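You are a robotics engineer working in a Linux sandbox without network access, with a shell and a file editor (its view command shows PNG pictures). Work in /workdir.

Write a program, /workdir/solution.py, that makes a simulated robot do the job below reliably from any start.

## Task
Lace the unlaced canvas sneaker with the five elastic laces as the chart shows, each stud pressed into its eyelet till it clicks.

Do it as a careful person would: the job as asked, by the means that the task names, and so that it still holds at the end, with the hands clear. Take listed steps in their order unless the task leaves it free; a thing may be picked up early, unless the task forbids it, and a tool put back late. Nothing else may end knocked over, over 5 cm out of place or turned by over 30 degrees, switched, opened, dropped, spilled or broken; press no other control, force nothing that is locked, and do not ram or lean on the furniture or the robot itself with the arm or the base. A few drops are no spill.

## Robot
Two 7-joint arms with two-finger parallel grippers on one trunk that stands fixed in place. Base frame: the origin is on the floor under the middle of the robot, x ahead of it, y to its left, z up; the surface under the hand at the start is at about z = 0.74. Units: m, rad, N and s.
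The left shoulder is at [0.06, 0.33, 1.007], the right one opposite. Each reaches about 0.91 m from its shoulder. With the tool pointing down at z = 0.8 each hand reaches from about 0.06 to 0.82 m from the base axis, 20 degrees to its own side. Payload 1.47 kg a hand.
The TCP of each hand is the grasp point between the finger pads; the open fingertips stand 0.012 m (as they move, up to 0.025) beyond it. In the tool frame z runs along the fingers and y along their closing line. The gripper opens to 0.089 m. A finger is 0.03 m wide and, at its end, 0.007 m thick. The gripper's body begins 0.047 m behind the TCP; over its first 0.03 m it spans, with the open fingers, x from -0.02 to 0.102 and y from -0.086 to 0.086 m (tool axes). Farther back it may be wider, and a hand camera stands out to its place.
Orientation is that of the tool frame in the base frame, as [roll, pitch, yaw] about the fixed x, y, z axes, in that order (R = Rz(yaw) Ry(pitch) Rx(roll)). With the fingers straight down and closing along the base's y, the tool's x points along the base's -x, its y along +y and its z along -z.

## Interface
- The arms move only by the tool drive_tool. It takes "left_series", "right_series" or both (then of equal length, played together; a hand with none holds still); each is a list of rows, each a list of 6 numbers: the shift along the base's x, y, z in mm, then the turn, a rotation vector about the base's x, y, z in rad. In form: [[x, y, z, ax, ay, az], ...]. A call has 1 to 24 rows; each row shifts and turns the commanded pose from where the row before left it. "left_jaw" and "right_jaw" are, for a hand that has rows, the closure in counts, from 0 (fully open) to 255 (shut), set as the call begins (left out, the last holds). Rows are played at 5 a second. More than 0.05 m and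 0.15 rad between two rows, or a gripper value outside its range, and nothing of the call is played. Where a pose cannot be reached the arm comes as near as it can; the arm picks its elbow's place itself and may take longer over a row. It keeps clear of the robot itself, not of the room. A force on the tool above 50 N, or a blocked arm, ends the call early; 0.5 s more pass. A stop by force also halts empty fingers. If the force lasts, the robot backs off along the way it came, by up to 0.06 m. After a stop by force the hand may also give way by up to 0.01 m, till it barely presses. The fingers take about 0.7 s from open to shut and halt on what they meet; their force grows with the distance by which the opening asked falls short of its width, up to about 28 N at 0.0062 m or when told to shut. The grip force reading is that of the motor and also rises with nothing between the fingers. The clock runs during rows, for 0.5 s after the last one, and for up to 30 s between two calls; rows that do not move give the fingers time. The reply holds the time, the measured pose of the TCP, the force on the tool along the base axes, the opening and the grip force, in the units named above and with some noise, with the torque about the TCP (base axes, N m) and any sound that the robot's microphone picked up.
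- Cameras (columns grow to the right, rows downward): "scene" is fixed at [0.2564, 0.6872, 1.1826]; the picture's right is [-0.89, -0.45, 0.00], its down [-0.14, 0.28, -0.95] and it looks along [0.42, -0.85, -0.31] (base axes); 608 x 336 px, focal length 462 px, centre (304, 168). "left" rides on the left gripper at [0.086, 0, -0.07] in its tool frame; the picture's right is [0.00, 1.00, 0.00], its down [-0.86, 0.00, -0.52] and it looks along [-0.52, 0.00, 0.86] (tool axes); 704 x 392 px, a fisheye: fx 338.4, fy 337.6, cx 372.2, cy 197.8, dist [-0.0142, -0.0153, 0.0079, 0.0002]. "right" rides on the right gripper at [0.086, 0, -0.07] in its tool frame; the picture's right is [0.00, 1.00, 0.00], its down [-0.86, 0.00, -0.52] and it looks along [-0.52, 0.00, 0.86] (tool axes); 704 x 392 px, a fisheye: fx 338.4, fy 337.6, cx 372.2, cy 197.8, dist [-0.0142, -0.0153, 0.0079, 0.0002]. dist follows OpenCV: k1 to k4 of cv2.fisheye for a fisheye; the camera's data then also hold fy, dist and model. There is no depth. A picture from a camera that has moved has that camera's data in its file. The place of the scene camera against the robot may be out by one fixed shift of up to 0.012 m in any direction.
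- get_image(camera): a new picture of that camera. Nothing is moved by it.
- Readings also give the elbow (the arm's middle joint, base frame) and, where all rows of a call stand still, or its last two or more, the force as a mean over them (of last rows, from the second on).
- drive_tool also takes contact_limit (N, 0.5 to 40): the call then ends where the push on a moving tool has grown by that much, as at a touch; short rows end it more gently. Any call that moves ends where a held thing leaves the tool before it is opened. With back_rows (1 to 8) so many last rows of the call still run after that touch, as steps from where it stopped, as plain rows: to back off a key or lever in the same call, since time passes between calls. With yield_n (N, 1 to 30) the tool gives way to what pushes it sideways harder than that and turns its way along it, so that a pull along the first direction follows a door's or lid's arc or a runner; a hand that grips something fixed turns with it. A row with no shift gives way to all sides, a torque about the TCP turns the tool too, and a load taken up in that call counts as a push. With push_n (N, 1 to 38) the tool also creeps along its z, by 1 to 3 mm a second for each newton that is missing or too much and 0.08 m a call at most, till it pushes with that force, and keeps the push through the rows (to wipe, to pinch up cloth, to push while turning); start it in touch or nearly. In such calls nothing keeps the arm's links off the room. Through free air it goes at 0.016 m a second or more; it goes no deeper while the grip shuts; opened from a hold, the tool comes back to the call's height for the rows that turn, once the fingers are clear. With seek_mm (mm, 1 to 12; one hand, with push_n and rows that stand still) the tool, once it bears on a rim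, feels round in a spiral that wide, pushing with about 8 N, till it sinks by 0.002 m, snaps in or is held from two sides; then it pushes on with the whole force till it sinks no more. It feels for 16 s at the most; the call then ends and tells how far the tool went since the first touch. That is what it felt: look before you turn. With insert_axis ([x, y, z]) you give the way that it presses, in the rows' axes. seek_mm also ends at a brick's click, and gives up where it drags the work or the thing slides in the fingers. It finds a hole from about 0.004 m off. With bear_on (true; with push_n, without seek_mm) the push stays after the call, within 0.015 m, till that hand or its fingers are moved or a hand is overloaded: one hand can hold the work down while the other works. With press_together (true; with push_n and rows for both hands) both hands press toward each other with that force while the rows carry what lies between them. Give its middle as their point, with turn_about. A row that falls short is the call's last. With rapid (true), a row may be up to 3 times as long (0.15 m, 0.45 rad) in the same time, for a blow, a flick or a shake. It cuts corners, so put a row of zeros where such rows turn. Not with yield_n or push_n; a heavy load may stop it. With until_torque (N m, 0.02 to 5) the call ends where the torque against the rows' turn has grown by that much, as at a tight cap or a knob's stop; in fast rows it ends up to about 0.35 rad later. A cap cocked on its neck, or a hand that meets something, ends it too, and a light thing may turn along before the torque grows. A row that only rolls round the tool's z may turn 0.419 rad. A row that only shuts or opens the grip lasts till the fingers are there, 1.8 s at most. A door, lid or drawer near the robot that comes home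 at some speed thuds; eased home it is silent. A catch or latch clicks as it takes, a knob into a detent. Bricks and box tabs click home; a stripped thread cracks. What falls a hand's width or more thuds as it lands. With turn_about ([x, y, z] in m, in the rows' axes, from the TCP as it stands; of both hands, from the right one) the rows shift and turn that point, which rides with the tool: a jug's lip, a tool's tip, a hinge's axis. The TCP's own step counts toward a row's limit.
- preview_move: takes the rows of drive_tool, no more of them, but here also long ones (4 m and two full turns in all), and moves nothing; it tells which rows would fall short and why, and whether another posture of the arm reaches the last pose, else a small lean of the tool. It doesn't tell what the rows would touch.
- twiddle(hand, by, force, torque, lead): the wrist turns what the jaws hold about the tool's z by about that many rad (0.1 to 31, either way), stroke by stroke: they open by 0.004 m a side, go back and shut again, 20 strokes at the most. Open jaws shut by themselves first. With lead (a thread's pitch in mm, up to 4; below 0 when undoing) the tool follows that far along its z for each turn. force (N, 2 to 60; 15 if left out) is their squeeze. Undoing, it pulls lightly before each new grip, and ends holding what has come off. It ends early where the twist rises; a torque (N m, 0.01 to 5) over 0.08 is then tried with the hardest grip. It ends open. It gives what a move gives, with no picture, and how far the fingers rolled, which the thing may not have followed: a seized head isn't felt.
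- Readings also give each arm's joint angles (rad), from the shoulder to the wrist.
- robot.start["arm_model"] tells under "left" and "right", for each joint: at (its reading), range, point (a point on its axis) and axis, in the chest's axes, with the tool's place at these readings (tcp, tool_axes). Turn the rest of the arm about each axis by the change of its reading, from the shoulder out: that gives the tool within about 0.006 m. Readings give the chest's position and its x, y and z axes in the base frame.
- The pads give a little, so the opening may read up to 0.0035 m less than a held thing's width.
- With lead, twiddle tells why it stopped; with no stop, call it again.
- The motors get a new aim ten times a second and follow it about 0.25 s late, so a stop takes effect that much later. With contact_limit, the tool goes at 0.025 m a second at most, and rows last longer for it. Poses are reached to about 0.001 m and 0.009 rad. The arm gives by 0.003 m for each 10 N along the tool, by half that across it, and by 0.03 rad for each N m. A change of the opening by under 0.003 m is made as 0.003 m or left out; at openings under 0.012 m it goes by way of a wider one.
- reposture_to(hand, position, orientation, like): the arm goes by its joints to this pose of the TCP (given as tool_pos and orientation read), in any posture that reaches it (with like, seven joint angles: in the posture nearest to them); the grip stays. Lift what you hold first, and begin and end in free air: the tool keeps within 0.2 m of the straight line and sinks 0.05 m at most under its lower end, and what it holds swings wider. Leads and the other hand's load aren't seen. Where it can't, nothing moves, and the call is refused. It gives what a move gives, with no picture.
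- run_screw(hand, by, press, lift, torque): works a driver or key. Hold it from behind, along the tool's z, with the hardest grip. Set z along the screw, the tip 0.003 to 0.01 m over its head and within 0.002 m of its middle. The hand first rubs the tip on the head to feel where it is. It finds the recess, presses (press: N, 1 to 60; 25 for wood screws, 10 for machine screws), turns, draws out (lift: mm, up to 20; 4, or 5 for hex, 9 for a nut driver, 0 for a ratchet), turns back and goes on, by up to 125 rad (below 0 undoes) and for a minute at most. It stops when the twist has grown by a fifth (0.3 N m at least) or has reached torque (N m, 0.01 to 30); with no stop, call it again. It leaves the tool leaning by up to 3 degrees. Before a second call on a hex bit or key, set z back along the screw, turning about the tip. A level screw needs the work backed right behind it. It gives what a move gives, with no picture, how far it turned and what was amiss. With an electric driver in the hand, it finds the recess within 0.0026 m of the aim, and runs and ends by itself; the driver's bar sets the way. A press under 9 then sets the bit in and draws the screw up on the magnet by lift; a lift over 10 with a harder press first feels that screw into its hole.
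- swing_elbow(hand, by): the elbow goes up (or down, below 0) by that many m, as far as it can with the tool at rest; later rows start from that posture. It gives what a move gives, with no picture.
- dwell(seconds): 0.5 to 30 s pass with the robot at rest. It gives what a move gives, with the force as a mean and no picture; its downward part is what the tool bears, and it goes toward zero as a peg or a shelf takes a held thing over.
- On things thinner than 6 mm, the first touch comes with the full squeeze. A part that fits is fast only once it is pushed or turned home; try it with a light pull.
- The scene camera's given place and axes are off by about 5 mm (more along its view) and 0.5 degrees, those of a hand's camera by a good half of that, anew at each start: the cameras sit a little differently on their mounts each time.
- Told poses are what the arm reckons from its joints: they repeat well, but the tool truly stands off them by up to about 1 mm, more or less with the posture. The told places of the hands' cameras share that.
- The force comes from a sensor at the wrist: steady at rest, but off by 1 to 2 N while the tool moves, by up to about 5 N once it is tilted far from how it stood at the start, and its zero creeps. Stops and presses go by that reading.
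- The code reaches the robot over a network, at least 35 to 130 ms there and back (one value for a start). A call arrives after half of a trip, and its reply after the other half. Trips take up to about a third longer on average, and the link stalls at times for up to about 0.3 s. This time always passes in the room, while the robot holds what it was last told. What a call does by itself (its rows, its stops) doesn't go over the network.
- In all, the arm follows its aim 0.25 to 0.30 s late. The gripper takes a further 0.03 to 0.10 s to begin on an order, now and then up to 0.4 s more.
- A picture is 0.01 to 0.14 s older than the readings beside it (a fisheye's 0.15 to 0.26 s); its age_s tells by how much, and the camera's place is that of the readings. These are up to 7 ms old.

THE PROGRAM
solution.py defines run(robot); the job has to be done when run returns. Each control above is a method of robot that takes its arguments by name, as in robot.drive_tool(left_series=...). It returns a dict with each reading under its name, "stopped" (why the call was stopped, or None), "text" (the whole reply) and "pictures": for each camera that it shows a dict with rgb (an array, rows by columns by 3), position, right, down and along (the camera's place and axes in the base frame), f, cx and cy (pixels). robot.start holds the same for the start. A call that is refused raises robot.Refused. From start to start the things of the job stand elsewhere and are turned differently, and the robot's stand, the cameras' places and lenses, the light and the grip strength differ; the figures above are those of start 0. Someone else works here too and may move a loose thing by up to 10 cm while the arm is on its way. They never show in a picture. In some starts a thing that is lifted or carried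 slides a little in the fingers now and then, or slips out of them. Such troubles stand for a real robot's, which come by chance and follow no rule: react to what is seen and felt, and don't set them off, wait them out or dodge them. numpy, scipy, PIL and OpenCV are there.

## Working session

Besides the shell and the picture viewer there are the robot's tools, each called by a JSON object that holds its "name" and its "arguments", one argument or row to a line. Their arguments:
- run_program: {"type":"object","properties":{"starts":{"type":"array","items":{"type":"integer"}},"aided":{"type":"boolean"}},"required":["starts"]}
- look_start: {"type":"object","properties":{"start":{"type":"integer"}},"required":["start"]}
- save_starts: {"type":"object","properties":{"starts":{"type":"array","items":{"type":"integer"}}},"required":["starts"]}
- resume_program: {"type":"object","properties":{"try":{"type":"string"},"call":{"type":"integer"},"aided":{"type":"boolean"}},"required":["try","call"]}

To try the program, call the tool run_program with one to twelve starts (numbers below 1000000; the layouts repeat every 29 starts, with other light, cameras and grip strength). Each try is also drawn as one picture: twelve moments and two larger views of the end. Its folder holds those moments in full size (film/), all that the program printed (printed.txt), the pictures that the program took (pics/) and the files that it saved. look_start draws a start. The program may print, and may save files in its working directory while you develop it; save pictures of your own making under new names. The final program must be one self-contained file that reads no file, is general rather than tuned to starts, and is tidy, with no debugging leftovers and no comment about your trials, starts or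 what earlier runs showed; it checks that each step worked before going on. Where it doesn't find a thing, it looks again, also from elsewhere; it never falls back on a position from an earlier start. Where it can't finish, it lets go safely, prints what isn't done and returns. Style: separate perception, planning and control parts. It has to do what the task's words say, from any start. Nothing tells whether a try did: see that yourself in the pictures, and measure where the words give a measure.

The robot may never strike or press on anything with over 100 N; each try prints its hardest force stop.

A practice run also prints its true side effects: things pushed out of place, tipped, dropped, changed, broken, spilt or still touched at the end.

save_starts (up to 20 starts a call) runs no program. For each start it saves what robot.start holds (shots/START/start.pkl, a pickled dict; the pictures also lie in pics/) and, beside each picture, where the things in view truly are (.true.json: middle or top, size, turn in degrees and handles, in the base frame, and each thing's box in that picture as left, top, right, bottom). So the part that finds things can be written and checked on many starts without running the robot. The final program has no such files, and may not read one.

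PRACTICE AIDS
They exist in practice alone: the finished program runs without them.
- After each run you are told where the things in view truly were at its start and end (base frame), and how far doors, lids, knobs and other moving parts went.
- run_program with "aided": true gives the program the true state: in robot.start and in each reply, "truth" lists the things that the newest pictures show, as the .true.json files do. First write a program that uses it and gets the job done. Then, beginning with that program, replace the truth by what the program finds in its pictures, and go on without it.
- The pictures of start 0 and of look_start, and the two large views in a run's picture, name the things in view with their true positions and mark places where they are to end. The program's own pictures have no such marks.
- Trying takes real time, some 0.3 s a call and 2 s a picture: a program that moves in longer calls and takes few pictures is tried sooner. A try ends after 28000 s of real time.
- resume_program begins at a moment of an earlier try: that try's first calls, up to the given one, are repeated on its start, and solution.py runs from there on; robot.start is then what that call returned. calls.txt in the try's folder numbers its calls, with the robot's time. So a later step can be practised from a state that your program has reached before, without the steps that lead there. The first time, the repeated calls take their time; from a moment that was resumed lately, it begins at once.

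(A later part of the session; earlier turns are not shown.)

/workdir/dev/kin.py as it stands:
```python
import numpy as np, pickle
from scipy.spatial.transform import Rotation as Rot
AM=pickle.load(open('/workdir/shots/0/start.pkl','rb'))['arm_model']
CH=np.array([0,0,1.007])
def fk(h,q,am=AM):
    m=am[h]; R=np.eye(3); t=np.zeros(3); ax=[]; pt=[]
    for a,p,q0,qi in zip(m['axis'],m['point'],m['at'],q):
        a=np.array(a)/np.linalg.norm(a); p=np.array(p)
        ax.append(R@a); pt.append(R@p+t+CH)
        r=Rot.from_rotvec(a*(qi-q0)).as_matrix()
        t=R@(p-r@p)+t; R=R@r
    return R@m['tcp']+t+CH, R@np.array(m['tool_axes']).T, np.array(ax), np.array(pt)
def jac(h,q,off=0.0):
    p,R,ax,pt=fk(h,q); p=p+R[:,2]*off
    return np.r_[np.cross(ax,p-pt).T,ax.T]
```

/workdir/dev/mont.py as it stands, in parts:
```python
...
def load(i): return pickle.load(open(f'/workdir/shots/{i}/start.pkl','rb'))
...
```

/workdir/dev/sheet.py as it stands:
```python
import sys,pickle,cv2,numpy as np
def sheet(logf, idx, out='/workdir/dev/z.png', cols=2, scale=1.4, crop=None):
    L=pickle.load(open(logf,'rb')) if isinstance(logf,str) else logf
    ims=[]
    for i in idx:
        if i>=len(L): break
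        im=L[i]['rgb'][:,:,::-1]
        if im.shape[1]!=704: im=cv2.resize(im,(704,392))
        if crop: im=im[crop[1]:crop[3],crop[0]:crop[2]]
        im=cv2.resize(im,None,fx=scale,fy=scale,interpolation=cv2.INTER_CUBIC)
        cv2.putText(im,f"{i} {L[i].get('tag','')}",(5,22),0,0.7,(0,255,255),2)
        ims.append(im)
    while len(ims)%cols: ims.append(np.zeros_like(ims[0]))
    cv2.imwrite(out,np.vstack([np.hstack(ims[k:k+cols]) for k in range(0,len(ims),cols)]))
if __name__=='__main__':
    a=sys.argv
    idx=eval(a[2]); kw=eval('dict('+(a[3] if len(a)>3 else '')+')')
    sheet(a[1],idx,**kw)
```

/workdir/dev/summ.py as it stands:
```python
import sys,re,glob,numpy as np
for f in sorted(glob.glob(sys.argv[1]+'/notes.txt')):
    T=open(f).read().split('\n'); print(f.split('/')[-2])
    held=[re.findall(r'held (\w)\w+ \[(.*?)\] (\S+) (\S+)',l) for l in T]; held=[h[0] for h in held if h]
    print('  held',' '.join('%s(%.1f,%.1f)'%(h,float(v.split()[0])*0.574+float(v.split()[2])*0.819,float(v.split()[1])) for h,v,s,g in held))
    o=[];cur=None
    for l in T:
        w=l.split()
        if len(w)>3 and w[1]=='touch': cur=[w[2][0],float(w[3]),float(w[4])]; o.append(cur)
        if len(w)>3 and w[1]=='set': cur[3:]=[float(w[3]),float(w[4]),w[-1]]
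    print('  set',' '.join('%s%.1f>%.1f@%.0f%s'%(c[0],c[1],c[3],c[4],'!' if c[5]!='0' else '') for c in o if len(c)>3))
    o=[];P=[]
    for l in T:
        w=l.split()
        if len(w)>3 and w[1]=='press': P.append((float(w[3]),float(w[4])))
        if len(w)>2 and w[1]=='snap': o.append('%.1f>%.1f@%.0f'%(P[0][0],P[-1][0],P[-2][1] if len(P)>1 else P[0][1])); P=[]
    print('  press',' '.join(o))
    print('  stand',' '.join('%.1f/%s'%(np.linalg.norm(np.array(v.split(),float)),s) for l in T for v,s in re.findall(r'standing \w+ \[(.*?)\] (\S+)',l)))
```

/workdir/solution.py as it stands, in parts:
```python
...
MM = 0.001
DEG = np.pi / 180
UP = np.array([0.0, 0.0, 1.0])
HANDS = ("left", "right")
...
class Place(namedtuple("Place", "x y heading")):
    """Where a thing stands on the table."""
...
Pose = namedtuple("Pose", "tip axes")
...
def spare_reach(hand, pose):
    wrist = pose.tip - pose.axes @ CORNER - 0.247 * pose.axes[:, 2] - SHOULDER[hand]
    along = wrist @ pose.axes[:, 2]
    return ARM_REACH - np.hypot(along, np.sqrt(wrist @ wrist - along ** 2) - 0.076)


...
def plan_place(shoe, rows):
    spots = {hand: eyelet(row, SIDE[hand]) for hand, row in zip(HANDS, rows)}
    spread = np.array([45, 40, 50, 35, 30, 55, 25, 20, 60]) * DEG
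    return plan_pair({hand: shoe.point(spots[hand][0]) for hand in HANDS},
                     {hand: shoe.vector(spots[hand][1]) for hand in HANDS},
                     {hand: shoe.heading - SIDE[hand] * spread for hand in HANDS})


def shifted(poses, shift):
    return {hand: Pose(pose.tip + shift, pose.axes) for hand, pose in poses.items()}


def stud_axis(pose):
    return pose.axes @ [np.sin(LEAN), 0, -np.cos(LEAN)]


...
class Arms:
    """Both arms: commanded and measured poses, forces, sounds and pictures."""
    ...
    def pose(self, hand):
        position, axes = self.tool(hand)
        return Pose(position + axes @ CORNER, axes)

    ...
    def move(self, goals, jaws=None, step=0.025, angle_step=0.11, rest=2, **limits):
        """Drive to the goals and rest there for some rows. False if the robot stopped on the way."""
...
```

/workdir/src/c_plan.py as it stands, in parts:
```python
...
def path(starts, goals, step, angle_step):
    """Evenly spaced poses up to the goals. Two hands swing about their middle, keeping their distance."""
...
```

```bash
cd /workdir && python3 -c "
import pickle,numpy as np
np.set_printoptions(precision=3,suppress=True,linewidth=160)
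import glob
f=glob.glob('shots/0/start.pkl')[0]
s=pickle.load(open(f,'rb'))
for h in ('left','right'):
    m=s['arm_model'][h]
    for k in m: print(h,k,np.array(m[k]))
for r in ('39','56','54','29'):
    L=pickle.load(open('runs/018_start%s/log.pkl'%r,'rb'))
    print(r)
    last=None
    for i,p in enumerate(L[:24]):
        rd=p['read']
        if rd['time_s']==last: continue
        last=rd['time_s']
        print(i,p['tag'].ljust(6),np.array(rd['left_joint angles']).round(2),np.array(rd['right_joint angles']).round(2))
"
```

```text
left at [ 0.616 -0.48  -0.28   2.168 -0.129  1.438 -2.758]
left range [[-3.054  3.054]
 [-2.025  2.059]
 [-3.054  3.054]
 [-0.052  3.159]
 [-3.054  3.054]
 [-1.658  3.107]
 [-3.054  3.054]]
left point [[ 0.06   0.33   0.   ]
 [ 0.06   0.33   0.   ]
 [-0.051  0.408  0.26 ]
 [-0.006  0.394  0.283]
 [ 0.322  0.273  0.314]
 [ 0.322  0.273  0.314]
 [ 0.393  0.244  0.217]]
left axis [[ 0.     0.    -1.   ]
 [ 0.577  0.817  0.   ]
 [ 0.377 -0.267 -0.887]
 [ 0.355  0.926 -0.128]
 [-0.92   0.37   0.131]
 [ 0.373  0.928 -0.   ]
 [-0.001  0.     1.   ]]
left slides [False False False False False False False]
left tcp [0.393 0.244 0.068]
left tool_axes [[-1.    -0.    -0.001]
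 [-0.     1.    -0.   ]
 [ 0.001 -0.    -1.   ]]
right at [ 1.264 -0.144 -0.922  2.055 -0.124  1.178 -2.748]
right range [[-3.054  3.054]
 [-2.025  2.059]
 [-3.054  3.054]
 [-0.052  3.159]
 [-3.054  3.054]
 [-1.658  3.107]
 [-3.054  3.054]]
right point [[ 0.06  -0.33   0.   ]
 [ 0.06  -0.33   0.   ]
 [ 0.047 -0.37   0.29 ]
 [ 0.097 -0.353  0.294]
 [ 0.419 -0.229  0.234]
 [ 0.419 -0.229  0.234]
 [ 0.49  -0.2    0.137]]
right axis [[ 0.     0.     1.   ]
 [-0.953  0.302  0.   ]
 [-0.043 -0.137  0.99 ]
 [-0.338  0.934  0.115]
 [ 0.852  0.355 -0.384]
 [-0.385  0.923  0.   ]
 [-0.001 -0.    -1.   ]]
right slides [False False False False False False False]
right tcp [ 0.489 -0.2   -0.013]
right tool_axes [[-1.    -0.001  0.001]
 [-0.001  1.    -0.   ]
 [-0.001 -0.    -1.   ]]
39
0 calib  [ 0.64 -0.38 -0.27  2.68  0.96  0.11 -1.19] [ 0.86 -0.43 -0.53  2.74  0.58  0.03 -0.9 ]
2 survey [ 0.05  0.06  0.29  2.29 -0.45  0.14  0.5 ] [ 0.26  0.07  0.1   2.27 -0.44  0.16  0.52]
4 holder [-0.44  0.04  0.72  2.45  1.6   0.7  -2.31] [-0.18  0.3   0.83  2.18 -2.82  0.21  2.61]
5 hover  [-0.39  0.35  0.68  2.4   1.76  0.57 -2.65] [-0.22  0.58  0.86  2.22 -2.86  0.45  2.45]
7 down   [-0.36  0.43  0.66  2.38  1.82  0.56 -2.75] [-0.22  0.64  0.84  2.23 -2.89  0.51  2.44]
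9 sight  [ 0.47  0.91  0.36  1.11  2.34 -0.25 -2.32] [-0.36  1.06  0.56  1.02 -2.64 -0.79  1.92]
56
0 calib  [ 0.61 -0.37 -0.25  2.68  0.98  0.12 -1.2 ] [ 0.93 -0.46 -0.67  2.76  0.24  0.02 -0.64]
2 survey [ 0.02  0.06  0.32  2.28 -0.46  0.15  0.5 ] [ 0.49  0.07 -0.13  2.28 -0.39  0.15  0.47]
4 holder [-0.62  0.91  1.07  2.06 -0.49 -0.08 -0.56] [ 1.16  0.71 -0.92  2.08 -0.59 -0.52  1.  ]
5 hover  [-0.5   1.06  0.9   2.02 -0.53 -0.21 -0.63] [ 1.13  0.97 -0.86  2.04 -0.39 -0.67  0.97]
7 down   [-0.48  1.1   0.87  2.01 -0.54 -0.25 -0.65] [ 1.13  1.03 -0.85  2.04 -0.33 -0.7   0.96]
9 sight  [ 0.64  0.74  0.06  1.67  0.38 -0.21 -0.1 ] [ 0.2   1.04 -0.62  1.22 -1.5  -1.28  1.4 ]
54
0 calib  [ 0.96 -0.48 -0.72  2.76  0.08  0.01 -0.53] [ 0.67 -0.39 -0.31  2.69  0.93  0.1  -1.17]
2 survey [ 0.64  0.06 -0.29  2.3  -0.33  0.14  0.41] [ 0.05  0.08  0.3   2.26 -0.51  0.16  0.56]
4 holder [-0.72  0.35  1.04  2.72 -0.46 -0.6  -0.2 ] [ 0.42  0.32  0.01  2.48 -0.62 -0.66  0.24]
5 hover  [-0.39  0.68  0.73  2.67 -0.29 -0.82 -0.54] [ 0.48  0.6  -0.02  2.43 -0.46 -0.86  0.07]
7 down   [-0.34  0.76  0.68  2.65 -0.28 -0.88 -0.59] [ 0.5   0.67 -0.02  2.41 -0.42 -0.91  0.04]
9 sight  [ 0.72  0.71  0.07  1.69  0.83 -0.27 -0.46] [-0.06  0.92 -0.14  1.29 -1.86 -1.07  1.37]
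29
0 calib  [ 0.98 -0.48 -0.77  2.76 -0.04  0.   -0.44] [ 0.92 -0.46 -0.65  2.76  0.24  0.02 -0.63]
2 survey [ 0.72  0.06 -0.37  2.3  -0.31  0.13  0.39] [ 0.5   0.07 -0.14  2.28 -0.37  0.14  0.45]
4 holder [ 0.    0.31  0.2   2.09  1.3   0.85 -2.19] [ 0.83  0.35 -0.26  1.99 -2.3   0.19  2.52]
5 hover  [-0.    0.51  0.22  2.06  1.41  0.78 -2.39] [ 0.75  0.53 -0.14  1.98 -2.54  0.34  2.79]
7 down   [ 0.    0.56  0.22  2.05  1.44  0.77 -2.45] [ 0.66  0.56 -0.04  1.99 -2.56  0.41  2.78]
9 sight  [ 0.44  0.8   0.16  1.39  1.2   0.32 -1.32] [-0.6   0.85  0.91  1.57 -3.05 -0.2   2.48]
11 set    [ 0.44  1.12  0.1   0.96  1.04  0.47 -1.19] [-0.47  1.03  0.78  1.3  -2.98 -0.23  2.37]
13 done   [ 0.45  1.04  0.09  1.    0.98  0.5  -1.11] [-0.43  0.92  0.71  1.31 -2.86 -0.29  2.36]
14 holder [-0.12  0.5   0.28  1.83  1.04  1.   -2.13] [ 0.24  0.45  0.43  1.95 -1.93  0.51  2.09]
15 hover  [-0.11  0.68  0.29  1.81  1.08  0.91 -2.27] [ 0.27  0.64  0.42  1.92 -2.16  0.61  2.3 ]
17 down   [-0.09  0.71  0.26  1.82  1.12  0.9  -2.32] [ 0.27  0.68  0.42  1.91 -2.21  0.64  2.34]
19 sight  [ 0.29  0.79  0.28  1.43  1.16  0.47 -1.49] [-0.73  0.78  0.98  1.79 -2.76 -0.08  2.2 ]
21 set    [ 0.35  1.07  0.22  1.05  1.03  0.53 -1.34] [-0.58  0.98  0.83  1.51 -2.71 -0.18  2.05]
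23 done   [ 0.35  0.99  0.21  1.09  0.99  0.56 -1.27] [-0.55  0.86  0.77  1.52 -2.59 -0.24  2.04]
```

```bash
cd /workdir && cat > dev/x1.py <<'EOF'
def run(robot):
    arms = Arms(robot)
    t = [x for x in robot.start.get('truth', [])]
    print(robot.start['text'][:200])
    shoe = Place(0.702, -0.146, 14.6*DEG)
    places, room = plan_place(shoe, (0, 0))
    above = {hand: Pose(place.tip + stud_axis(place) * 22 * MM, place.axes) for hand, place in places.items()}
    for h in HANDS: print(h, 'spare', spare_reach(h, places[h]), np.degrees(np.arctan2(places[h].axes[1,2], places[h].axes[0,2])))
    g = shifted(above, UP*15*MM)
    rows = {h+'_series': [[*((g[h].tip-arms.pose(h).tip)/MM).tolist(), 0, 0, 0], [0,0,-35,0,0,0]] for h in HANDS}
    r = robot.preview_move(**rows); print({k: v for k, v in r.items() if k != 'pictures'})
    arms.move(g, step=0.015, rest=0); print(arms.reading['text'])
    for h in HANDS: print(h, (arms.pose(h).tip-g[h].tip)/MM)
    arms.move(g, step=0.015, rest=3); print(arms.reading['text'])
    for h in HANDS: print(h, (arms.pose(h).tip-g[h].tip)/MM)
EOF
cat src/[a-d]_*.py dev/x1.py > solution.py
```

```text
(no output)
```

{"name": "resume_program", "arguments": {
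  "try": "runs/018_start39",
  "call": 19,
  "aided": true
}}

```text
start 39: the program ran to its end; ended at 34 s after 3 calls; force stops 0; side effects: tieless lace a is still touched; tieless lace b is still touched; picture: runs/019_start39/film.png
truly, at the start (base frame, m): elastic lace middle [0.507, 0.06, 0.758]; lace stud middle [0.493, 0.083, 0.757], turned -78.0 degrees; lace stud middle [0.503, 0.032, 0.757], turned -78.0 degrees; elastic lace middle [0.541, 0.067, 0.758]; lace stud middle [0.526, 0.09, 0.757], turned -78.0 degrees; lace stud middle [0.537, 0.039, 0.757], turned -78.0 degrees; elastic lace middle [0.574, 0.074, 0.758]; lace stud middle [0.559, 0.097, 0.757], turned -78.0 degrees; lace stud middle [0.57, 0.046, 0.757], turned -78.0 degrees; elastic lace middle [0.607, 0.081, 0.758]; lace stud middle [0.592, 0.104, 0.757], turned -78.0 degrees; lace stud middle [0.603, 0.053, 0.757], turned -78.0 degrees; elastic lace middle [0.641, 0.088, 0.758]; lace stud middle [0.626, 0.111, 0.757], turned -78.0 degrees; lace stud middle [0.636, 0.06, 0.757], turned -78.0 degrees; lace holder middle [0.571, 0.073, 0.748], turned -78.0 degrees
truly, at the end (base frame, m): elastic lace middle [0.727, -0.14, 0.844]; lace stud middle [0.721, -0.114, 0.851], turned -35.0 degrees; lace stud middle [0.731, -0.166, 0.852], turned -66.0 degrees; elastic lace middle [0.541, 0.067, 0.758]; lace stud middle [0.526, 0.09, 0.757], turned -78.0 degrees; lace stud middle [0.537, 0.039, 0.757], turned -78.0 degrees; elastic lace middle [0.574, 0.074, 0.758]; lace stud middle [0.559, 0.097, 0.757], turned -78.0 degrees; lace stud middle [0.57, 0.046, 0.757], turned -78.0 degrees; elastic lace middle [0.607, 0.081, 0.758]; lace stud middle [0.592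, 0.104, 0.757], turned -78.0 degrees; lace stud middle [0.603, 0.053, 0.757], turned -78.0 degrees; elastic lace middle [0.641, 0.088, 0.758]; lace stud middle [0.626, 0.111, 0.757], turned -78.0 degrees; lace stud middle [0.636, 0.06, 0.757], turned -78.0 degrees; unlaced canvas sneaker middle [0.7, -0.145, 0.781], turned -76.0 degrees
ze': [0.012, 0.012, 0.017], 'yaw': -78.0, 'tilt': 0, 'foot_top_z': [0.748, 0.766]}, {'name': 'lace stud', 'centre': [0.636, 0.06, 0.757], 'size': [0.012, 0.012, 0.017], 'yaw': -78.0, 'tilt': 0, 'foot_top_z': [0.748, 0.766]}, {'name': 'unlaced canvas sneaker', 'centre': [0.7, -0.145, 0.781], 'size': [0.104, 0.282, 0.082], 'yaw': -76.0, 'tilt': 0, 'foot_top_z': [0.74, 0.822]}]}
time_s: 32.3
left_tool_pos: [0.715, -0.1036, 0.879]
left_orientation: [2.812, -0.908, -0.197]
left_wrist_force: [-0.6, -0.4, 0.6]
left_torque: [0.06, 0.02, 0.08]
left_finger_gap: 0.0116
left_grasp_force: 27.8
left_joint angles: [0.649, 0.878, 0.089, 1.335, 1.393, -0.122, -1.141]
left_elbow: [0.2629, 0.1701, 1.1539]
right_tool_pos: [0.7301, -0.1774, 0.8816]
right_orientation: [-2.807, -0.894, 0.66]
right_wrist_force: [-0.3, 0.1, -0.4]
right_torque: [0.02, -0.05, -0.05]
right_finger_gap: 0.0116
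right_grasp_force: 27.8
right_joint angles: [-0.164, 1.346, 0.456, 0.435, -2.656, -1.058, 2.007]
right_elbow: [0.3558, -0.356, 1.027]
right hand out of reach, approached as far as the arm can: row 2 (row 2: the arm is stretched; short by 0.004 m and 0.017 rad)
left joints allow a turn about the tool's z of: [4.538, -4.189]
right joints allow a turn about the tool's z of: [1.222, -5.061]
chest position: [-0.0001, -0.0, 1.0071]
chest axes: [[1.0, 0.0, 0.0], [0.0, 1.0, 0.0], [0.0, 0.0, 1.0]]
left [-33.15617559 -10.24148335  18.78912101]
right [-37.70421577  -8.21145699  21.29008768]
time_s: 34.5
left_tool_pos: [0.715, -0.1036, 0.8791]
left_orientation: [2.812, -0.908, -0.197]
left_wrist_force: [-0.6, -0.4, 0.5]
left_mean force: [-0.66, -0.45, 0.54]
left_torque: [0.06, 0.01, 0.09]
left_finger_gap: 0.0116
left_grasp_force: 28.2
left_joint angles: [0.649, 0.878, 0.089, 1.335, 1.393, -0.122, -1.141]
left_elbow: [0.2629, 0.1701, 1.1539]
right_tool_pos: [0.7301, -0.1775, 0.8802]
right_orientation: [-2.807, -0.894, 0.66]
right_wrist_force: [-0.1, 0.1, -0.2]
right_mean force: [-0.28, 0.13, -0.39]
right_torque: [0.0, -0.03, -0.03]
right_finger_gap: 0.0116
right_grasp_force: 27.8
right_joint angles: [-0.166, 1.347, 0.456, 0.436, -2.656, -1.058, 2.005]
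right_elbow: [0.3561, -0.3559, 1.026]
left joints allow a turn about the tool's z of: [4.538, -4.189]
right joints allow a turn about the tool's z of: [1.222, -5.061]
chest position: [-0.0001, -0.0, 1.0071]
chest axes: [[1.0, 0.0, 0.0], [0.0, 1.0, 0.0], [0.0, 0.0, 1.0]]
left [-33.15617559 -10.24148335  18.88912101]
right [-37.70421577  -8.31145699  19.89008768]
```

```bash
cd /workdir && cat > dev/ik1.py <<'EOF'
import sys,pickle,glob,numpy as np
sys.path.insert(0,'/workdir/dev')
from kin import *
np.set_printoptions(precision=2,suppress=True,linewidth=170)
def step(h,q,p,R,W,lam=1e-4,wr=1.0):
    for _ in range(20):
        p0,R0,ax,pt=fk(h,q)
        e=np.r_[p-p0,wr*Rot.from_matrix(R@R0.T).as_rotvec()]
        if np.linalg.norm(e)<1e-4: break
        J=np.r_[np.cross(ax,p0-pt).T,wr*ax.T]
        q=q+W@J.T@np.linalg.solve(J@W@J.T+lam*np.eye(6),e)
    return q
def follow(h,q0,q1,W,n=20,**k):
    p0,R0=fk(h,q0)[:2]; p1,R1=fk(h,q1)[:2]; rv=Rot.from_matrix(R1@R0.T).as_rotvec(); q=np.array(q0)
    for s in np.arange(1,n+1)/n: q=step(h,q,p0+s*(p1-p0),Rot.from_rotvec(rv*s).as_matrix()@R0,W,**k)
    return q
if __name__=='__main__':
  for r in ('29','39','56','32'):
    L=pickle.load(open('runs/018_start%s/log.pkl'%r,'rb'))
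    R=[];last=None
    for p in L[:30]:
        if p['read']['time_s']!=last: R.append((p['tag'],p['read']))
        last=p['read']['time_s']
    for (ta,a),(tb,b) in zip(R,R[1:]):
        if tb in('hover','down','done'): continue
        o=[]
        for h in ('left','right'):
            q0,q1=np.array(a[h+'_joint angles']),np.array(b[h+'_joint angles'])
            q=follow(h,q0,q1,np.eye(7)); o.append('%s real %s err %s'%(h[0],(q1-q0)[[0,2,4,5,6]],(q-q1)[[0,2,4,5,6]]))
        print(r,tb.ljust(6),*o)
EOF
python3 dev/ik1.py
```

```text
29 survey l real [-0.25  0.39 -0.27  0.13  0.82] err [ 0.01 -0.01  0.   -0.   -0.  ] r real [-0.42  0.52 -0.6   0.13  1.08] err [ 0.04 -0.04  0.01 -0.   -0.01]
29 holder l real [-0.72  0.58  1.6   0.72 -2.57] err [ 0.07 -0.08  0.02  0.02 -0.01] r real [ 0.33 -0.12 -1.93  0.05  2.07] err [ 0.03 -0.03 -0.01 -0.01  0.02]
29 sight  l real [ 0.44 -0.07 -0.24 -0.45  1.12] err [ 0.02 -0.03  0.03  0.01 -0.01] r real [-1.27  0.95 -0.49 -0.61 -0.3 ] err [-0.02  0.18 -1.06  0.02  1.1 ]
29 set    l real [ 0.   -0.05 -0.17  0.15  0.14] err [ 0.01 -0.02  0.02  0.01 -0.01] r real [ 0.13 -0.14  0.08 -0.03 -0.11] err [-0.    0.02 -0.1  -0.    0.1 ]
29 holder l real [-0.56  0.19  0.06  0.5  -1.02] err [ 0.02 -0.02  0.01  0.01 -0.  ] r real [ 0.67 -0.28  0.93  0.8  -0.27] err [ 0.19 -0.22  0.03 -0.07  0.04]
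29 sight  l real [ 0.38  0.01  0.04 -0.42  0.83] err [ 0.02 -0.03  0.02  0.01 -0.01] r real [-1.    0.56 -0.55 -0.72 -0.15] err [ 0.05  0.02 -0.48 -0.01  0.55]
29 set    l real [ 0.05 -0.06 -0.14  0.06  0.15] err [ 0.01 -0.02  0.02  0.01 -0.01] r real [ 0.15 -0.15  0.06 -0.1  -0.15] err [ 0.    0.01 -0.09 -0.    0.09]
29 holder l real [-0.5   0.12 -0.03  0.46 -0.78] err [ 0.02 -0.03  0.01  0.01 -0.01] r real [ 0.56 -0.07  0.62  0.86 -0.08] err [ 0.06 -0.07  0.02 -0.03  0.02]
29 sight  l real [ 0.38  0.02  0.18 -0.47  0.71] err [-0.    0.01 -0.   -0.    0.  ] r real [-0.76  0.29 -0.44 -0.82 -0.07] err [ 0.02  0.01 -0.19 -0.01  0.22]
39 survey l real [-0.59  0.56 -1.41  0.04  1.69] err [-0.02  0.02 -0.    0.    0.  ] r real [-0.6   0.63 -1.02  0.12  1.41] err [ 0.02 -0.02  0.   -0.   -0.  ]
39 holder l real [-0.49  0.43  2.06  0.56 -2.81] err [-0.13  0.13 -0.   -0.01 -0.  ] r real [-0.44  0.73 -2.37  0.06  2.09] err [ 0.19 -0.18 -0.1  -0.02  0.16]
39 sight  l real [ 0.83 -0.3   0.52 -0.8   0.43] err [ 0.01 -0.07  0.29 -0.01 -0.27] r real [-0.14 -0.28  0.25 -1.3  -0.53] err [-0.15  0.57 -0.77  0.02  0.44]
56 survey l real [-0.59  0.56 -1.43  0.03  1.7 ] err [-0.  0. -0.  0.  0.] r real [-0.45  0.54 -0.63  0.13  1.11] err [ 0.05 -0.05  0.01 -0.   -0.01]
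56 holder l real [-0.64  0.75 -0.04 -0.22 -1.06] err [-0.   -0.   -0.08  0.01  0.07] r real [ 0.67 -0.79 -0.2  -0.67  0.53] err [-0.  0.  0.  0. -0.]
56 sight  l real [ 1.11 -0.81  0.92  0.03  0.55] err [-0.    0.03  0.13  0.   -0.14] r real [-0.93  0.23 -1.17 -0.58  0.44] err [ 0.06 -0.13  0.09 -0.07  0.01]
32 survey l real [-0.62  0.59 -1.44  0.06  1.71] err [-0.02  0.02 -0.    0.    0.  ] r real [-0.63  0.63 -1.4   0.06  1.7 ] err [ 0.05 -0.04  0.01 -0.   -0.01]
32 holder l real [-0.84  0.75 -0.06 -0.35 -0.98] err [ 0.   -0.01 -0.06 -0.    0.06] r real [-0.07  0.18 -0.38 -0.42 -0.27] err [-0.    0.01  0.02  0.   -0.02]
32 sight  l real [ 0.77 -0.26  0.44  0.31  0.42] err [ 0.01 -0.    0.11 -0.   -0.09] r real [-1.15  0.91 -0.32  0.56 -0.11] err [-0.02  0.04 -0.12  0.05  0.08]
32 set    l real [ 0.03  0.03 -0.04  0.12 -0.1 ] err [-0.  0. -0.  0.  0.] r real [ 0.13 -0.01  0.04  0.1  -0.18] err [ 0. -0.  0. -0. -0.]
32 holder l real [-1.03  0.53 -0.33 -0.2  -0.38] err [ 0.  0.  0. -0. -0.] r real [ 0.79 -0.58 -0.19 -0.34  0.57] err [ 0.01 -0.01  0.04 -0.01 -0.03]
32 sight  l real [ 0.6  -0.05  0.28  0.25  0.34] err [ 0.01 -0.    0.06 -0.   -0.05] r real [-1.29  1.01 -0.21  0.47 -0.29] err [ 0.79 -1.01 -0.44 -0.7   0.94]
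32 set    l real [ 0.08  0.01 -0.03  0.14 -0.12] err [-0.    0.   -0.01  0.    0.  ] r real [ 0.12 -0.04  0.04  0.08 -0.16] err [ 0. -0.  0. -0. -0.]
32 holder l real [-0.83  0.27 -0.18 -0.17 -0.26] err [-0. -0. -0.  0.  0.] r real [ 0.8  -0.34 -0.17 -0.08  0.32] err [-0.01  0.02 -0.03  0.02  0.01]
32 sight  l real [ 0.62 -0.1   0.3   0.1   0.41] err [ 0.    0.    0.06 -0.   -0.05] r real [-1.01  0.55  0.33  0.2  -0.49] err [ 0.58 -0.77 -0.72 -0.64  1.17]
```

```bash
cd /workdir && python3 dev/sheet.py runs/018_start39/log.pkl "[7,8,9,10]" "crop=(200,150,540,392),scale=2.2,cols=2"
```

```text
(no output)
```

View /workdir/dev/z.png

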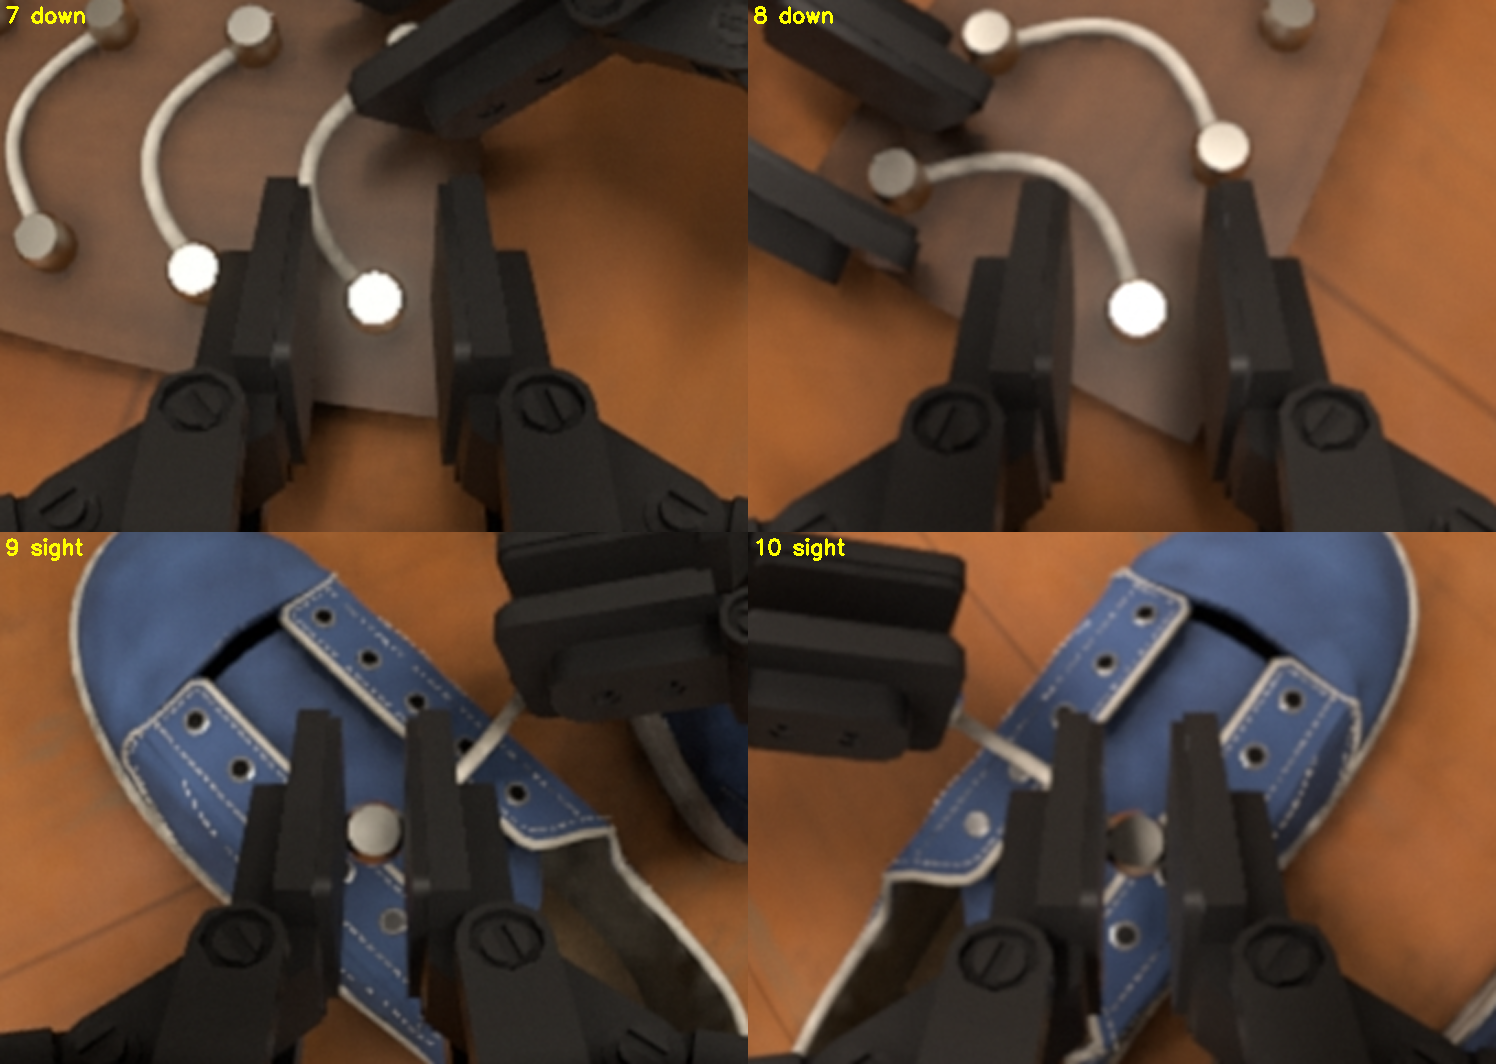

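```bash
cd /workdir && python3 dev/summ.py 'runs/018*' && grep -n -B14 -A22 -m1 'miss' runs/018_start47/notes.txt | cut -c1-170
```

```text
018_start29
  held l(0.4,-0.7) r(-0.0,0.1) l(0.4,-0.6) r(-0.1,0.0) l(-0.3,-0.6) r(-0.2,-0.1) l(-0.1,-0.6) r(-0.3,-0.2) l(0.0,-0.7) r(0.8,0.1)
  set l9.9>8.6@11 r10.4>8.2@11 l9.7>7.4@11 r10.4>8.3@11 l9.5>6.7@11 r9.7>6.9@10 l10.6>8.5@11 r10.6>9.7@12 l10.0>7.3@11 r10.4>8.3@11
  press 15.4>9.6@19 15.0>11.5@12 14.1>9.6@11 15.1>10.5@13 14.0>9.8@11 14.5>10.8@15 15.0>9.4@23 16.8>13.2@33 13.7>9.6@11 15.2>10.5@14
  stand 1.8/0.52 0.2/0.84 1.4/0.41 0.5/0.87 0.9/0.62 0.2/0.83 1.1/0.67 0.1/0.88 0.8/0.73 0.8/0.87
018_start32
  held l(-0.2,-0.2) r(0.8,-0.0) l(-0.0,-0.1) r(0.2,0.3) l(-0.0,-0.1) r(-0.2,0.2) l(-0.1,0.0) r(0.7,0.4) l(0.1,-0.0) r(0.7,0.6)
  set l10.4>8.6@11 r10.5>7.8@11 l9.6>3.1@8! r10.7>8.2@10 l10.7>8.4@11 r11.1>9.4@11 l10.5>8.8@10 r10.2>7.9@11 l10.7>9.0@12 r10.9>9.3@11
  press 14.5>10.0@11 14.2>10.0@11 14.1>10.2@11 14.4>9.8@15 14.9>10.4@15 14.6>9.9@20 14.8>10.4@12 15.0>9.8@20 15.3>10.0@19
  stand 0.5/0.89 1.6/0.41 0.7/0.84 1.1/0.44 0.4/0.89 1.7/0.47 0.2/0.94 1.2/0.45 0.5/0.93 1.3/0.49
018_start39
  held l(0.6,-0.1) r(0.1,4.1)
  set 
  press 
  stand 
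018_start42
  held l(-0.5,-0.1) r(0.5,0.2) l(0.0,-0.2) r(0.1,-0.0) l(-0.2,-0.0) r(-0.3,0.1) l(0.1,-0.0) r(0.2,0.1) l(0.1,-0.2) r(-0.7,-0.1)
  set l10.4>8.2@11 r10.7>9.1@12 l10.2>8.6@12 r10.3>8.3@12 l9.5>6.9@10 r10.6>9.2@12 l10.3>8.7@11 r11.6>11.6@13 r11.8>11.7@13 r10.6>9.3@11 l10.0>7.2@10 r8.7>3.6@8!
  press 14.2>10.3@11 15.4>10.6@15 15.7>10.5@22 15.8>10.3@19 14.1>10.1@10 15.4>10.3@19 15.4>10.3@27 15.7>10.8@19 13.7>10.1@9
  stand 0.2/0.74 0.8/0.92 0.4/0.96 0.4/0.91 0.6/0.90 0.3/0.91 0.3/0.95 0.1/0.96 0.3/0.98 1.2/0.95
018_start43
  held l(0.4,-0.1) r(-0.4,0.3) l(0.3,-0.1) r(0.0,0.4) l(0.2,-0.1) r(-0.1,0.6) l(0.6,-0.0) r(-0.3,0.3) l(0.7,-0.2) r(0.6,0.3)
  set l9.9>7.9@11 r10.5>5.3@8! l10.2>8.8@10 r10.5>7.7@11 l10.2>9.2@11 r10.9>9.1@11 l10.2>9.0@12 r10.5>8.6@11 l10.3>8.4@10 r9.9>7.3@10
  press 15.1>10.5@14 15.3>10.2@19 14.4>10.4@11 15.2>10.0@19 15.5>10.2@19 15.8>10.1@21 15.4>10.2@15 14.6>10.3@11 14.3>10.3@10
  stand 0.6/0.93 1.0/0.74 0.7/0.91 0.3/0.89 0.2/0.95 0.6/0.76 0.7/0.95 0.3/0.92 0.9/0.93 0.8/0.86
018_start47
  held l(-0.5,-0.6) r(-0.3,0.3) l(-0.7,-0.7) r(-0.1,0.0) l(-0.4,-0.6) r(0.3,0.1) l(-0.4,-0.3) r(0.6,0.2) l(-0.3,-0.2) r(-0.5,0.0)
  set l10.6>8.8@11 r10.0>8.4@12 l10.6>5.7@8! r10.9>9.1@11 l12.0>12.0@12 l11.9>11.9@12 l12.0>12.0@13 l12.1>11.9@12 l10.6>8.3@11 r10.3>8.1@12 l9.8>8.5@10 r9.6>4.9@8! l10.5>8.6@11 r10.6>9.2@12
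  press 16.0>10.0@18 15.3>10.4@15 15.1>10.3@15 14.6>10.4@10 14.9>10.1@16 15.5>10.5@15 15.0>10.3@14 15.7>10.4@18
  stand 1.0/0.43 0.4/0.80 0.5/0.48 0.2/0.87 0.5/0.79 0.1/0.78 1.0/0.78 0.8/0.93 0.4/0.82 0.2/0.90
018_start54
  held l(-0.0,-0.3) r(-0.2,0.5)
  set 
  press 
  stand 
018_start56
  held l(0.4,-0.3) r(0.3,0.1)
  set 
  press 
  stand 
97- 140.6    pic 28 down right call 101
98- 140.6 down right [-0.10 0.00 0.00] 0.95 tip [1.54 -1.29 -0.64]
99- 144.3 grip err [[0.67 -0.08 -0.20] [-0.23 -0.45 0.08]]
100- 145.8 gaps [0.0112 0.0115]
101- 152.2    pic 29 sight left call 109
102- 152.2    pic 30 sight right call 110
103- 152.2 shoe (0.6900 -0.1160 -12.0) 0.92 room 12.00
104- 152.2 left (0.6890 -0.1170 -12.0) 4 rms 0.13 own [-0.03 -0.16 0.32]
105- 152.2 held left [-0.20 -0.57 -0.29] 0.87 0.0112
106- 152.2 right (0.6895 -0.1157 -12.2) 4 rms 0.29 own [-0.17 0.68 0.24]
107- 152.2 held right [0.18 0.08 0.25] 0.94 0.0115
108- 160.2 touch left 12.03 4.70 [-1.04 -0.13 0.21]
109- 161.6 set left 12.08 7.02 [-1.03 -0.10 0.20] 0
110- 163.2 set left 12.01 12.15 [-1.14 -0.06 0.22] 0
111: 165.2    pic 31 miss left call 118
112- 168.4 touch left 11.90 4.41 [-0.29 0.10 0.04]
113- 169.7 set left 11.96 8.22 [-0.36 0.05 0.06] 0
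114- 171.1 set left 11.88 12.40 [-0.40 0.04 0.07] 0
115- 173.1    pic 32 miss left call 124
116- 176.3 touch left 11.96 4.94 [-0.55 -0.26 0.13]
117- 177.7 set left 12.01 7.75 [-0.64 -0.27 0.15] 0
118- 179.1 set left 11.96 12.89 [-0.49 -0.28 0.12] 0
119- 181.0    pic 33 miss left call 130
120- 184.2 touch left 12.06 4.99 [0.12 0.54 -0.08]
121- 185.8 set left 12.08 7.57 [0.03 0.59 -0.07] 0
122- 187.4 set left 11.88 12.50 [-0.38 0.60 0.01] 0
123- 189.3    pic 34 miss left call 136
124- 192.6 touch left 10.55 3.27 [-0.30 -0.02 0.06]
125- 194.1 set left 9.76 7.06 [-0.83 -0.22 0.18] 0
126- 195.7 set left 8.30 10.80 [-1.17 -0.35 0.25] 0
127- 201.0 touch right 10.34 2.92 [0.34 -0.58 -0.14]
128- 202.6 set right 8.98 7.62 [-0.02 -0.26 -0.04] 0
129- 204.0 set right 8.09 11.83 [0.06 0.08 0.01] 0
130- 209.3    pic 35 set left call 149
131- 209.3 standing left [0.29 0.40 -0.09] 0.79
132- 209.3    pic 36 set right call 150
133- 209.3 standing right [0.10 0.00 -0.01] 0.78
```

```bash
cd /workdir && grep -n -B18 -A16 -m1 'miss' runs/018_start42/notes.txt | cut -c1-170
```

```text
144- 219.7 down left [0.20 0.20 0.00] 0.96 tip [0.25 -1.03 -1.48]
145- 219.7    pic 38 down right call 158
146- 219.7 down right [-0.10 -0.10 0.00] 0.98 tip [1.05 0.28 -2.42]
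147- 222.2 grip err [[-0.54 -0.05 0.41] [-0.43 -0.16 0.29]]
148- 223.8 gaps [0.0115 0.0112]
149- 229.9    pic 39 sight left call 165
150- 229.9    pic 40 sight right call 166
151- 229.9 shoe (0.6600 -0.0700 -6.0) 1.00 room 12.00
152- 229.9 left (0.6598 -0.0704 -6.2) 4 rms 0.15 own [-0.16 -0.21 0.12]
153- 229.9 held left [0.08 -0.02 0.11] 0.97 0.0115
154- 229.9 right (0.6602 -0.0695 -6.7) 4 rms 0.10 own [-0.08 -0.08 0.12]
155- 229.9 held right [0.13 0.05 0.18] 0.99 0.0112
156- 238.1 touch left 10.34 3.91 [0.04 -0.41 0.04]
157- 239.5 set left 9.86 7.05 [-0.10 -0.46 0.07] 0
158- 240.9 set left 8.69 11.44 [0.44 0.03 -0.08] 0
159- 246.4 touch right 11.62 5.58 [1.43 0.33 -0.15]
160- 247.6 set right 11.64 8.58 [1.50 0.34 -0.16] 0
161- 249.1 set right 11.59 12.92 [1.43 0.34 -0.15] 0
162: 250.9    pic 41 miss right call 179
163- 254.0 touch right 11.79 5.81 [0.71 -0.96 -0.25]
164- 255.4 set right 11.75 8.06 [0.72 -0.98 -0.26] 0
165- 256.8 set right 11.70 12.93 [0.81 -1.13 -0.29] 0
166- 258.6    pic 42 miss right call 185
167- 262.0 touch right 10.63 4.62 [0.51 0.55 0.01]
168- 263.5 set right 9.74 8.30 [1.07 0.41 -0.09] 0
169- 264.9 set right 9.26 11.14 [1.36 0.78 -0.07] 0
170- 270.2    pic 43 set left call 193
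171- 270.2 standing left [0.01 -0.30 0.04] 0.95
172- 270.2    pic 44 set right call 194
173- 270.2 standing right [0.10 0.10 0.00] 0.96
174- 275.4 press left 15.39 6.26 [0.30 -0.86 0.05]
175- 277.0 press left 15.25 11.17 [0.44 -0.47 -0.02]
176- 278.4 press left 14.81 15.36 [-0.30 -0.72 0.14]
177- 279.9 press left 13.98 17.62 [0.88 -2.25 0.13]
178- 281.5 press left 13.24 22.40 [0.85 -2.14 0.12]
```

```bash
cd /workdir && for s in 47 42 29; do echo $s; grep -E ' (left|right) \(|standing|^ *[0-9.]+ set ' runs/018_start$s/notes.txt | awk '/ set /{l[$3]=$0;next} /standing/{print l[$3]; print; next} {print}' | cut -c8-110 | paste - - - - - - | sed -e 's/rms [0-9.]* //g' -e 's/standing [a-z]* //g' -e 's/set //g' | cut -c1-300; done
```

```text
47
left (0.6900 -0.1160 -12.1) 4 own [-0.02 -0.25 0.03]	right (0.6901 -0.1160 -12.2) 5 own [-0.17 0.46 0.07]	left 8.76 10.67 [0.06 -0.27 0.02] 0	[0.98 0.10 -0.19] 0.43	right 8.36 11.65 [0.21 -0.05 -0.04] 0	[-0.40 -0.20 0.02] 0.80
left (0.6897 -0.1165 -12.0) 4 own [-0.12 -0.19 0.14]	right (0.6894 -0.1154 -12.4) 6 own [0.07 0.14 0.20]	left 5.66 8.39 [0.13 0.33 -0.06] 1	[-0.49 -0.20 0.11] 0.48	right 9.09 11.14 [0.13 -0.24 -0.06] 0	[0.10 0.20 0.02] 0.87
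left (0.6890 -0.1170 -12.0) 4 own [-0.03 -0.16 0.32]	right (0.6895 -0.1157 -12.2) 4 own [-0.17 0.68 0.24]	left 8.30 10.80 [-1.17 -0.35 0.25] 0	[0.29 0.40 -0.09] 0.79	right 8.09 11.83 [0.06 0.08 0.01] 0	[0.10 0.00 -0.01] 0.78
left (0.6886 -0.1169 -12.0) 4 own [-0.19 -0.21 0.40]	right (0.6888 -0.1152 -12.5) 4 own [0.07 0.26 0.36]	left 8.52 10.30 [0.64 0.22 -0.14] 0	[0.18 0.99 -0.14] 0.78	right 4.87 8.36 [0.11 -0.31 -0.07] 1	[0.61 0.49 0.01] 0.93
left (0.6888 -0.1160 -12.0) 2 own [0.02 -0.18 -0.13]	right (0.6888 -0.1154 -12.2) 2 own [-0.04 0.39 0.10]	left 8.55 11.21 [0.20 -0.35 -0.00] 0	[-0.11 0.40 -0.02] 0.82	right 9.16 12.31 [0.22 0.09 -0.01] 0	[0.10 -0.20 -0.05] 0.90
42
left (0.6606 -0.0704 -6.4) 6 own [-0.34 -0.10 0.04]	right (0.6608 -0.0691 -6.7) 4 own [-0.02 0.01 -0.02]	left 8.24 11.14 [0.17 0.14 -0.05] 0	[-0.20 0.00 0.03] 0.74	right 9.12 12.00 [-0.26 -0.41 -0.03] 0	[0.70 0.40 -0.04] 0.92
left (0.6603 -0.0704 -6.3) 4 own [-0.09 -0.22 0.06]	right (0.6605 -0.0690 -6.6) 6 own [-0.04 -0.07 0.08]	left 8.64 12.07 [0.36 0.14 -0.08] 0	[0.20 -0.30 0.00] 0.96	right 8.35 12.26 [0.10 -0.82 -0.14] 0	[0.30 0.30 0.00] 0.91
left (0.6599 -0.0705 -6.2) 4 own [-0.02 -0.16 0.10]	right (0.6604 -0.0693 -6.7) 2 own [-0.01 0.04 0.05]	left 6.91 9.75 [0.44 0.11 -0.09] 0	[0.39 0.40 -0.12] 0.90	right 9.17 11.62 [0.33 -0.71 -0.16] 0	[-0.19 0.20 0.06] 0.91
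left (0.6598 -0.0704 -6.2) 4 own [-0.16 -0.21 0.12]	right (0.6602 -0.0695 -6.7) 4 own [-0.08 -0.08 0.12]	left 8.69 11.44 [0.44 0.03 -0.08] 0	[0.01 -0.30 0.04] 0.95	right 9.26 11.14 [1.36 0.78 -0.07] 0	[0.10 0.10 0.00] 0.96
left (0.6590 -0.0705 -6.3) 2 own [0.04 -0.18 0.21]	right (0.6596 -0.0693 -6.6) 2 own [-0.01 0.04 0.22]	left 7.22 9.97 [0.77 -0.03 -0.13] 0	[-0.10 0.30 -0.02] 0.98	right 3.65 7.98 [0.17 -0.19 -0.05] 1	[-1.00 -0.59 0.05] 0.95
29
left (0.7075 -0.1289 -15.7) 6 own [-0.16 -0.06 0.05]	right (0.7086 -0.1282 -15.8) 6 own [0.01 0.11 0.10]	left 8.60 11.12 [0.18 0.17 -0.05] 0	[1.77 -0.10 -0.33] 0.52	right 8.21 11.19 [-0.38 -0.31 -0.02] 0	[0.00 0.20 0.04] 0.84
left (0.7071 -0.1291 -15.8) 5 own [-0.13 -0.07 0.32]	right (0.7084 -0.1283 -15.9) 6 own [-0.04 0.02 -0.07]	left 7.38 11.06 [0.62 0.27 -0.14] 0	[1.38 -0.10 -0.25] 0.41	right 8.27 11.42 [-0.51 -0.47 -0.02] 0	[-0.09 0.49 0.10] 0.87
left (0.7067 -0.1288 -15.6) 4 own [-0.08 -0.04 0.33]	right (0.7082 -0.1281 -15.9) 2 own [-0.01 0.11 -0.04]	left 6.71 10.57 [0.34 0.49 -0.11] 0	[0.58 0.70 -0.18] 0.62	right 6.90 10.46 [-0.60 -0.23 0.03] 0	[0.00 0.20 0.03] 0.83
left (0.7066 -0.1288 -15.5) 4 own [-0.03 -0.08 0.33]	right (0.7077 -0.1281 -15.9) 4 own [-0.10 -0.02 0.13]	left 8.47 11.47 [0.84 -0.08 -0.15] 0	[0.87 0.60 -0.22] 0.67	right 9.73 12.37 [-0.01 0.37 0.07] 0	[-0.10 0.10 0.03] 0.88
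left (0.7057 -0.1285 -15.6) 2 own [0.01 -0.14 0.04]	right (0.7070 -0.1282 -15.8) 2 own [-0.01 0.13 -0.08]	left 7.35 10.87 [0.46 -0.08 -0.08] 0	[0.78 0.20 -0.17] 0.73	right 8.30 10.54 [-0.19 -0.21 -0.01] 0	[0.61 0.59 0.03] 0.87
```

```bash
cd /workdir && python3 dev/sheet.py runs/018_start47/log.pkl "[29,31,34,35]" "crop=(200,130,540,392),scale=2.2,cols=2"
```

```text
(no output)
```

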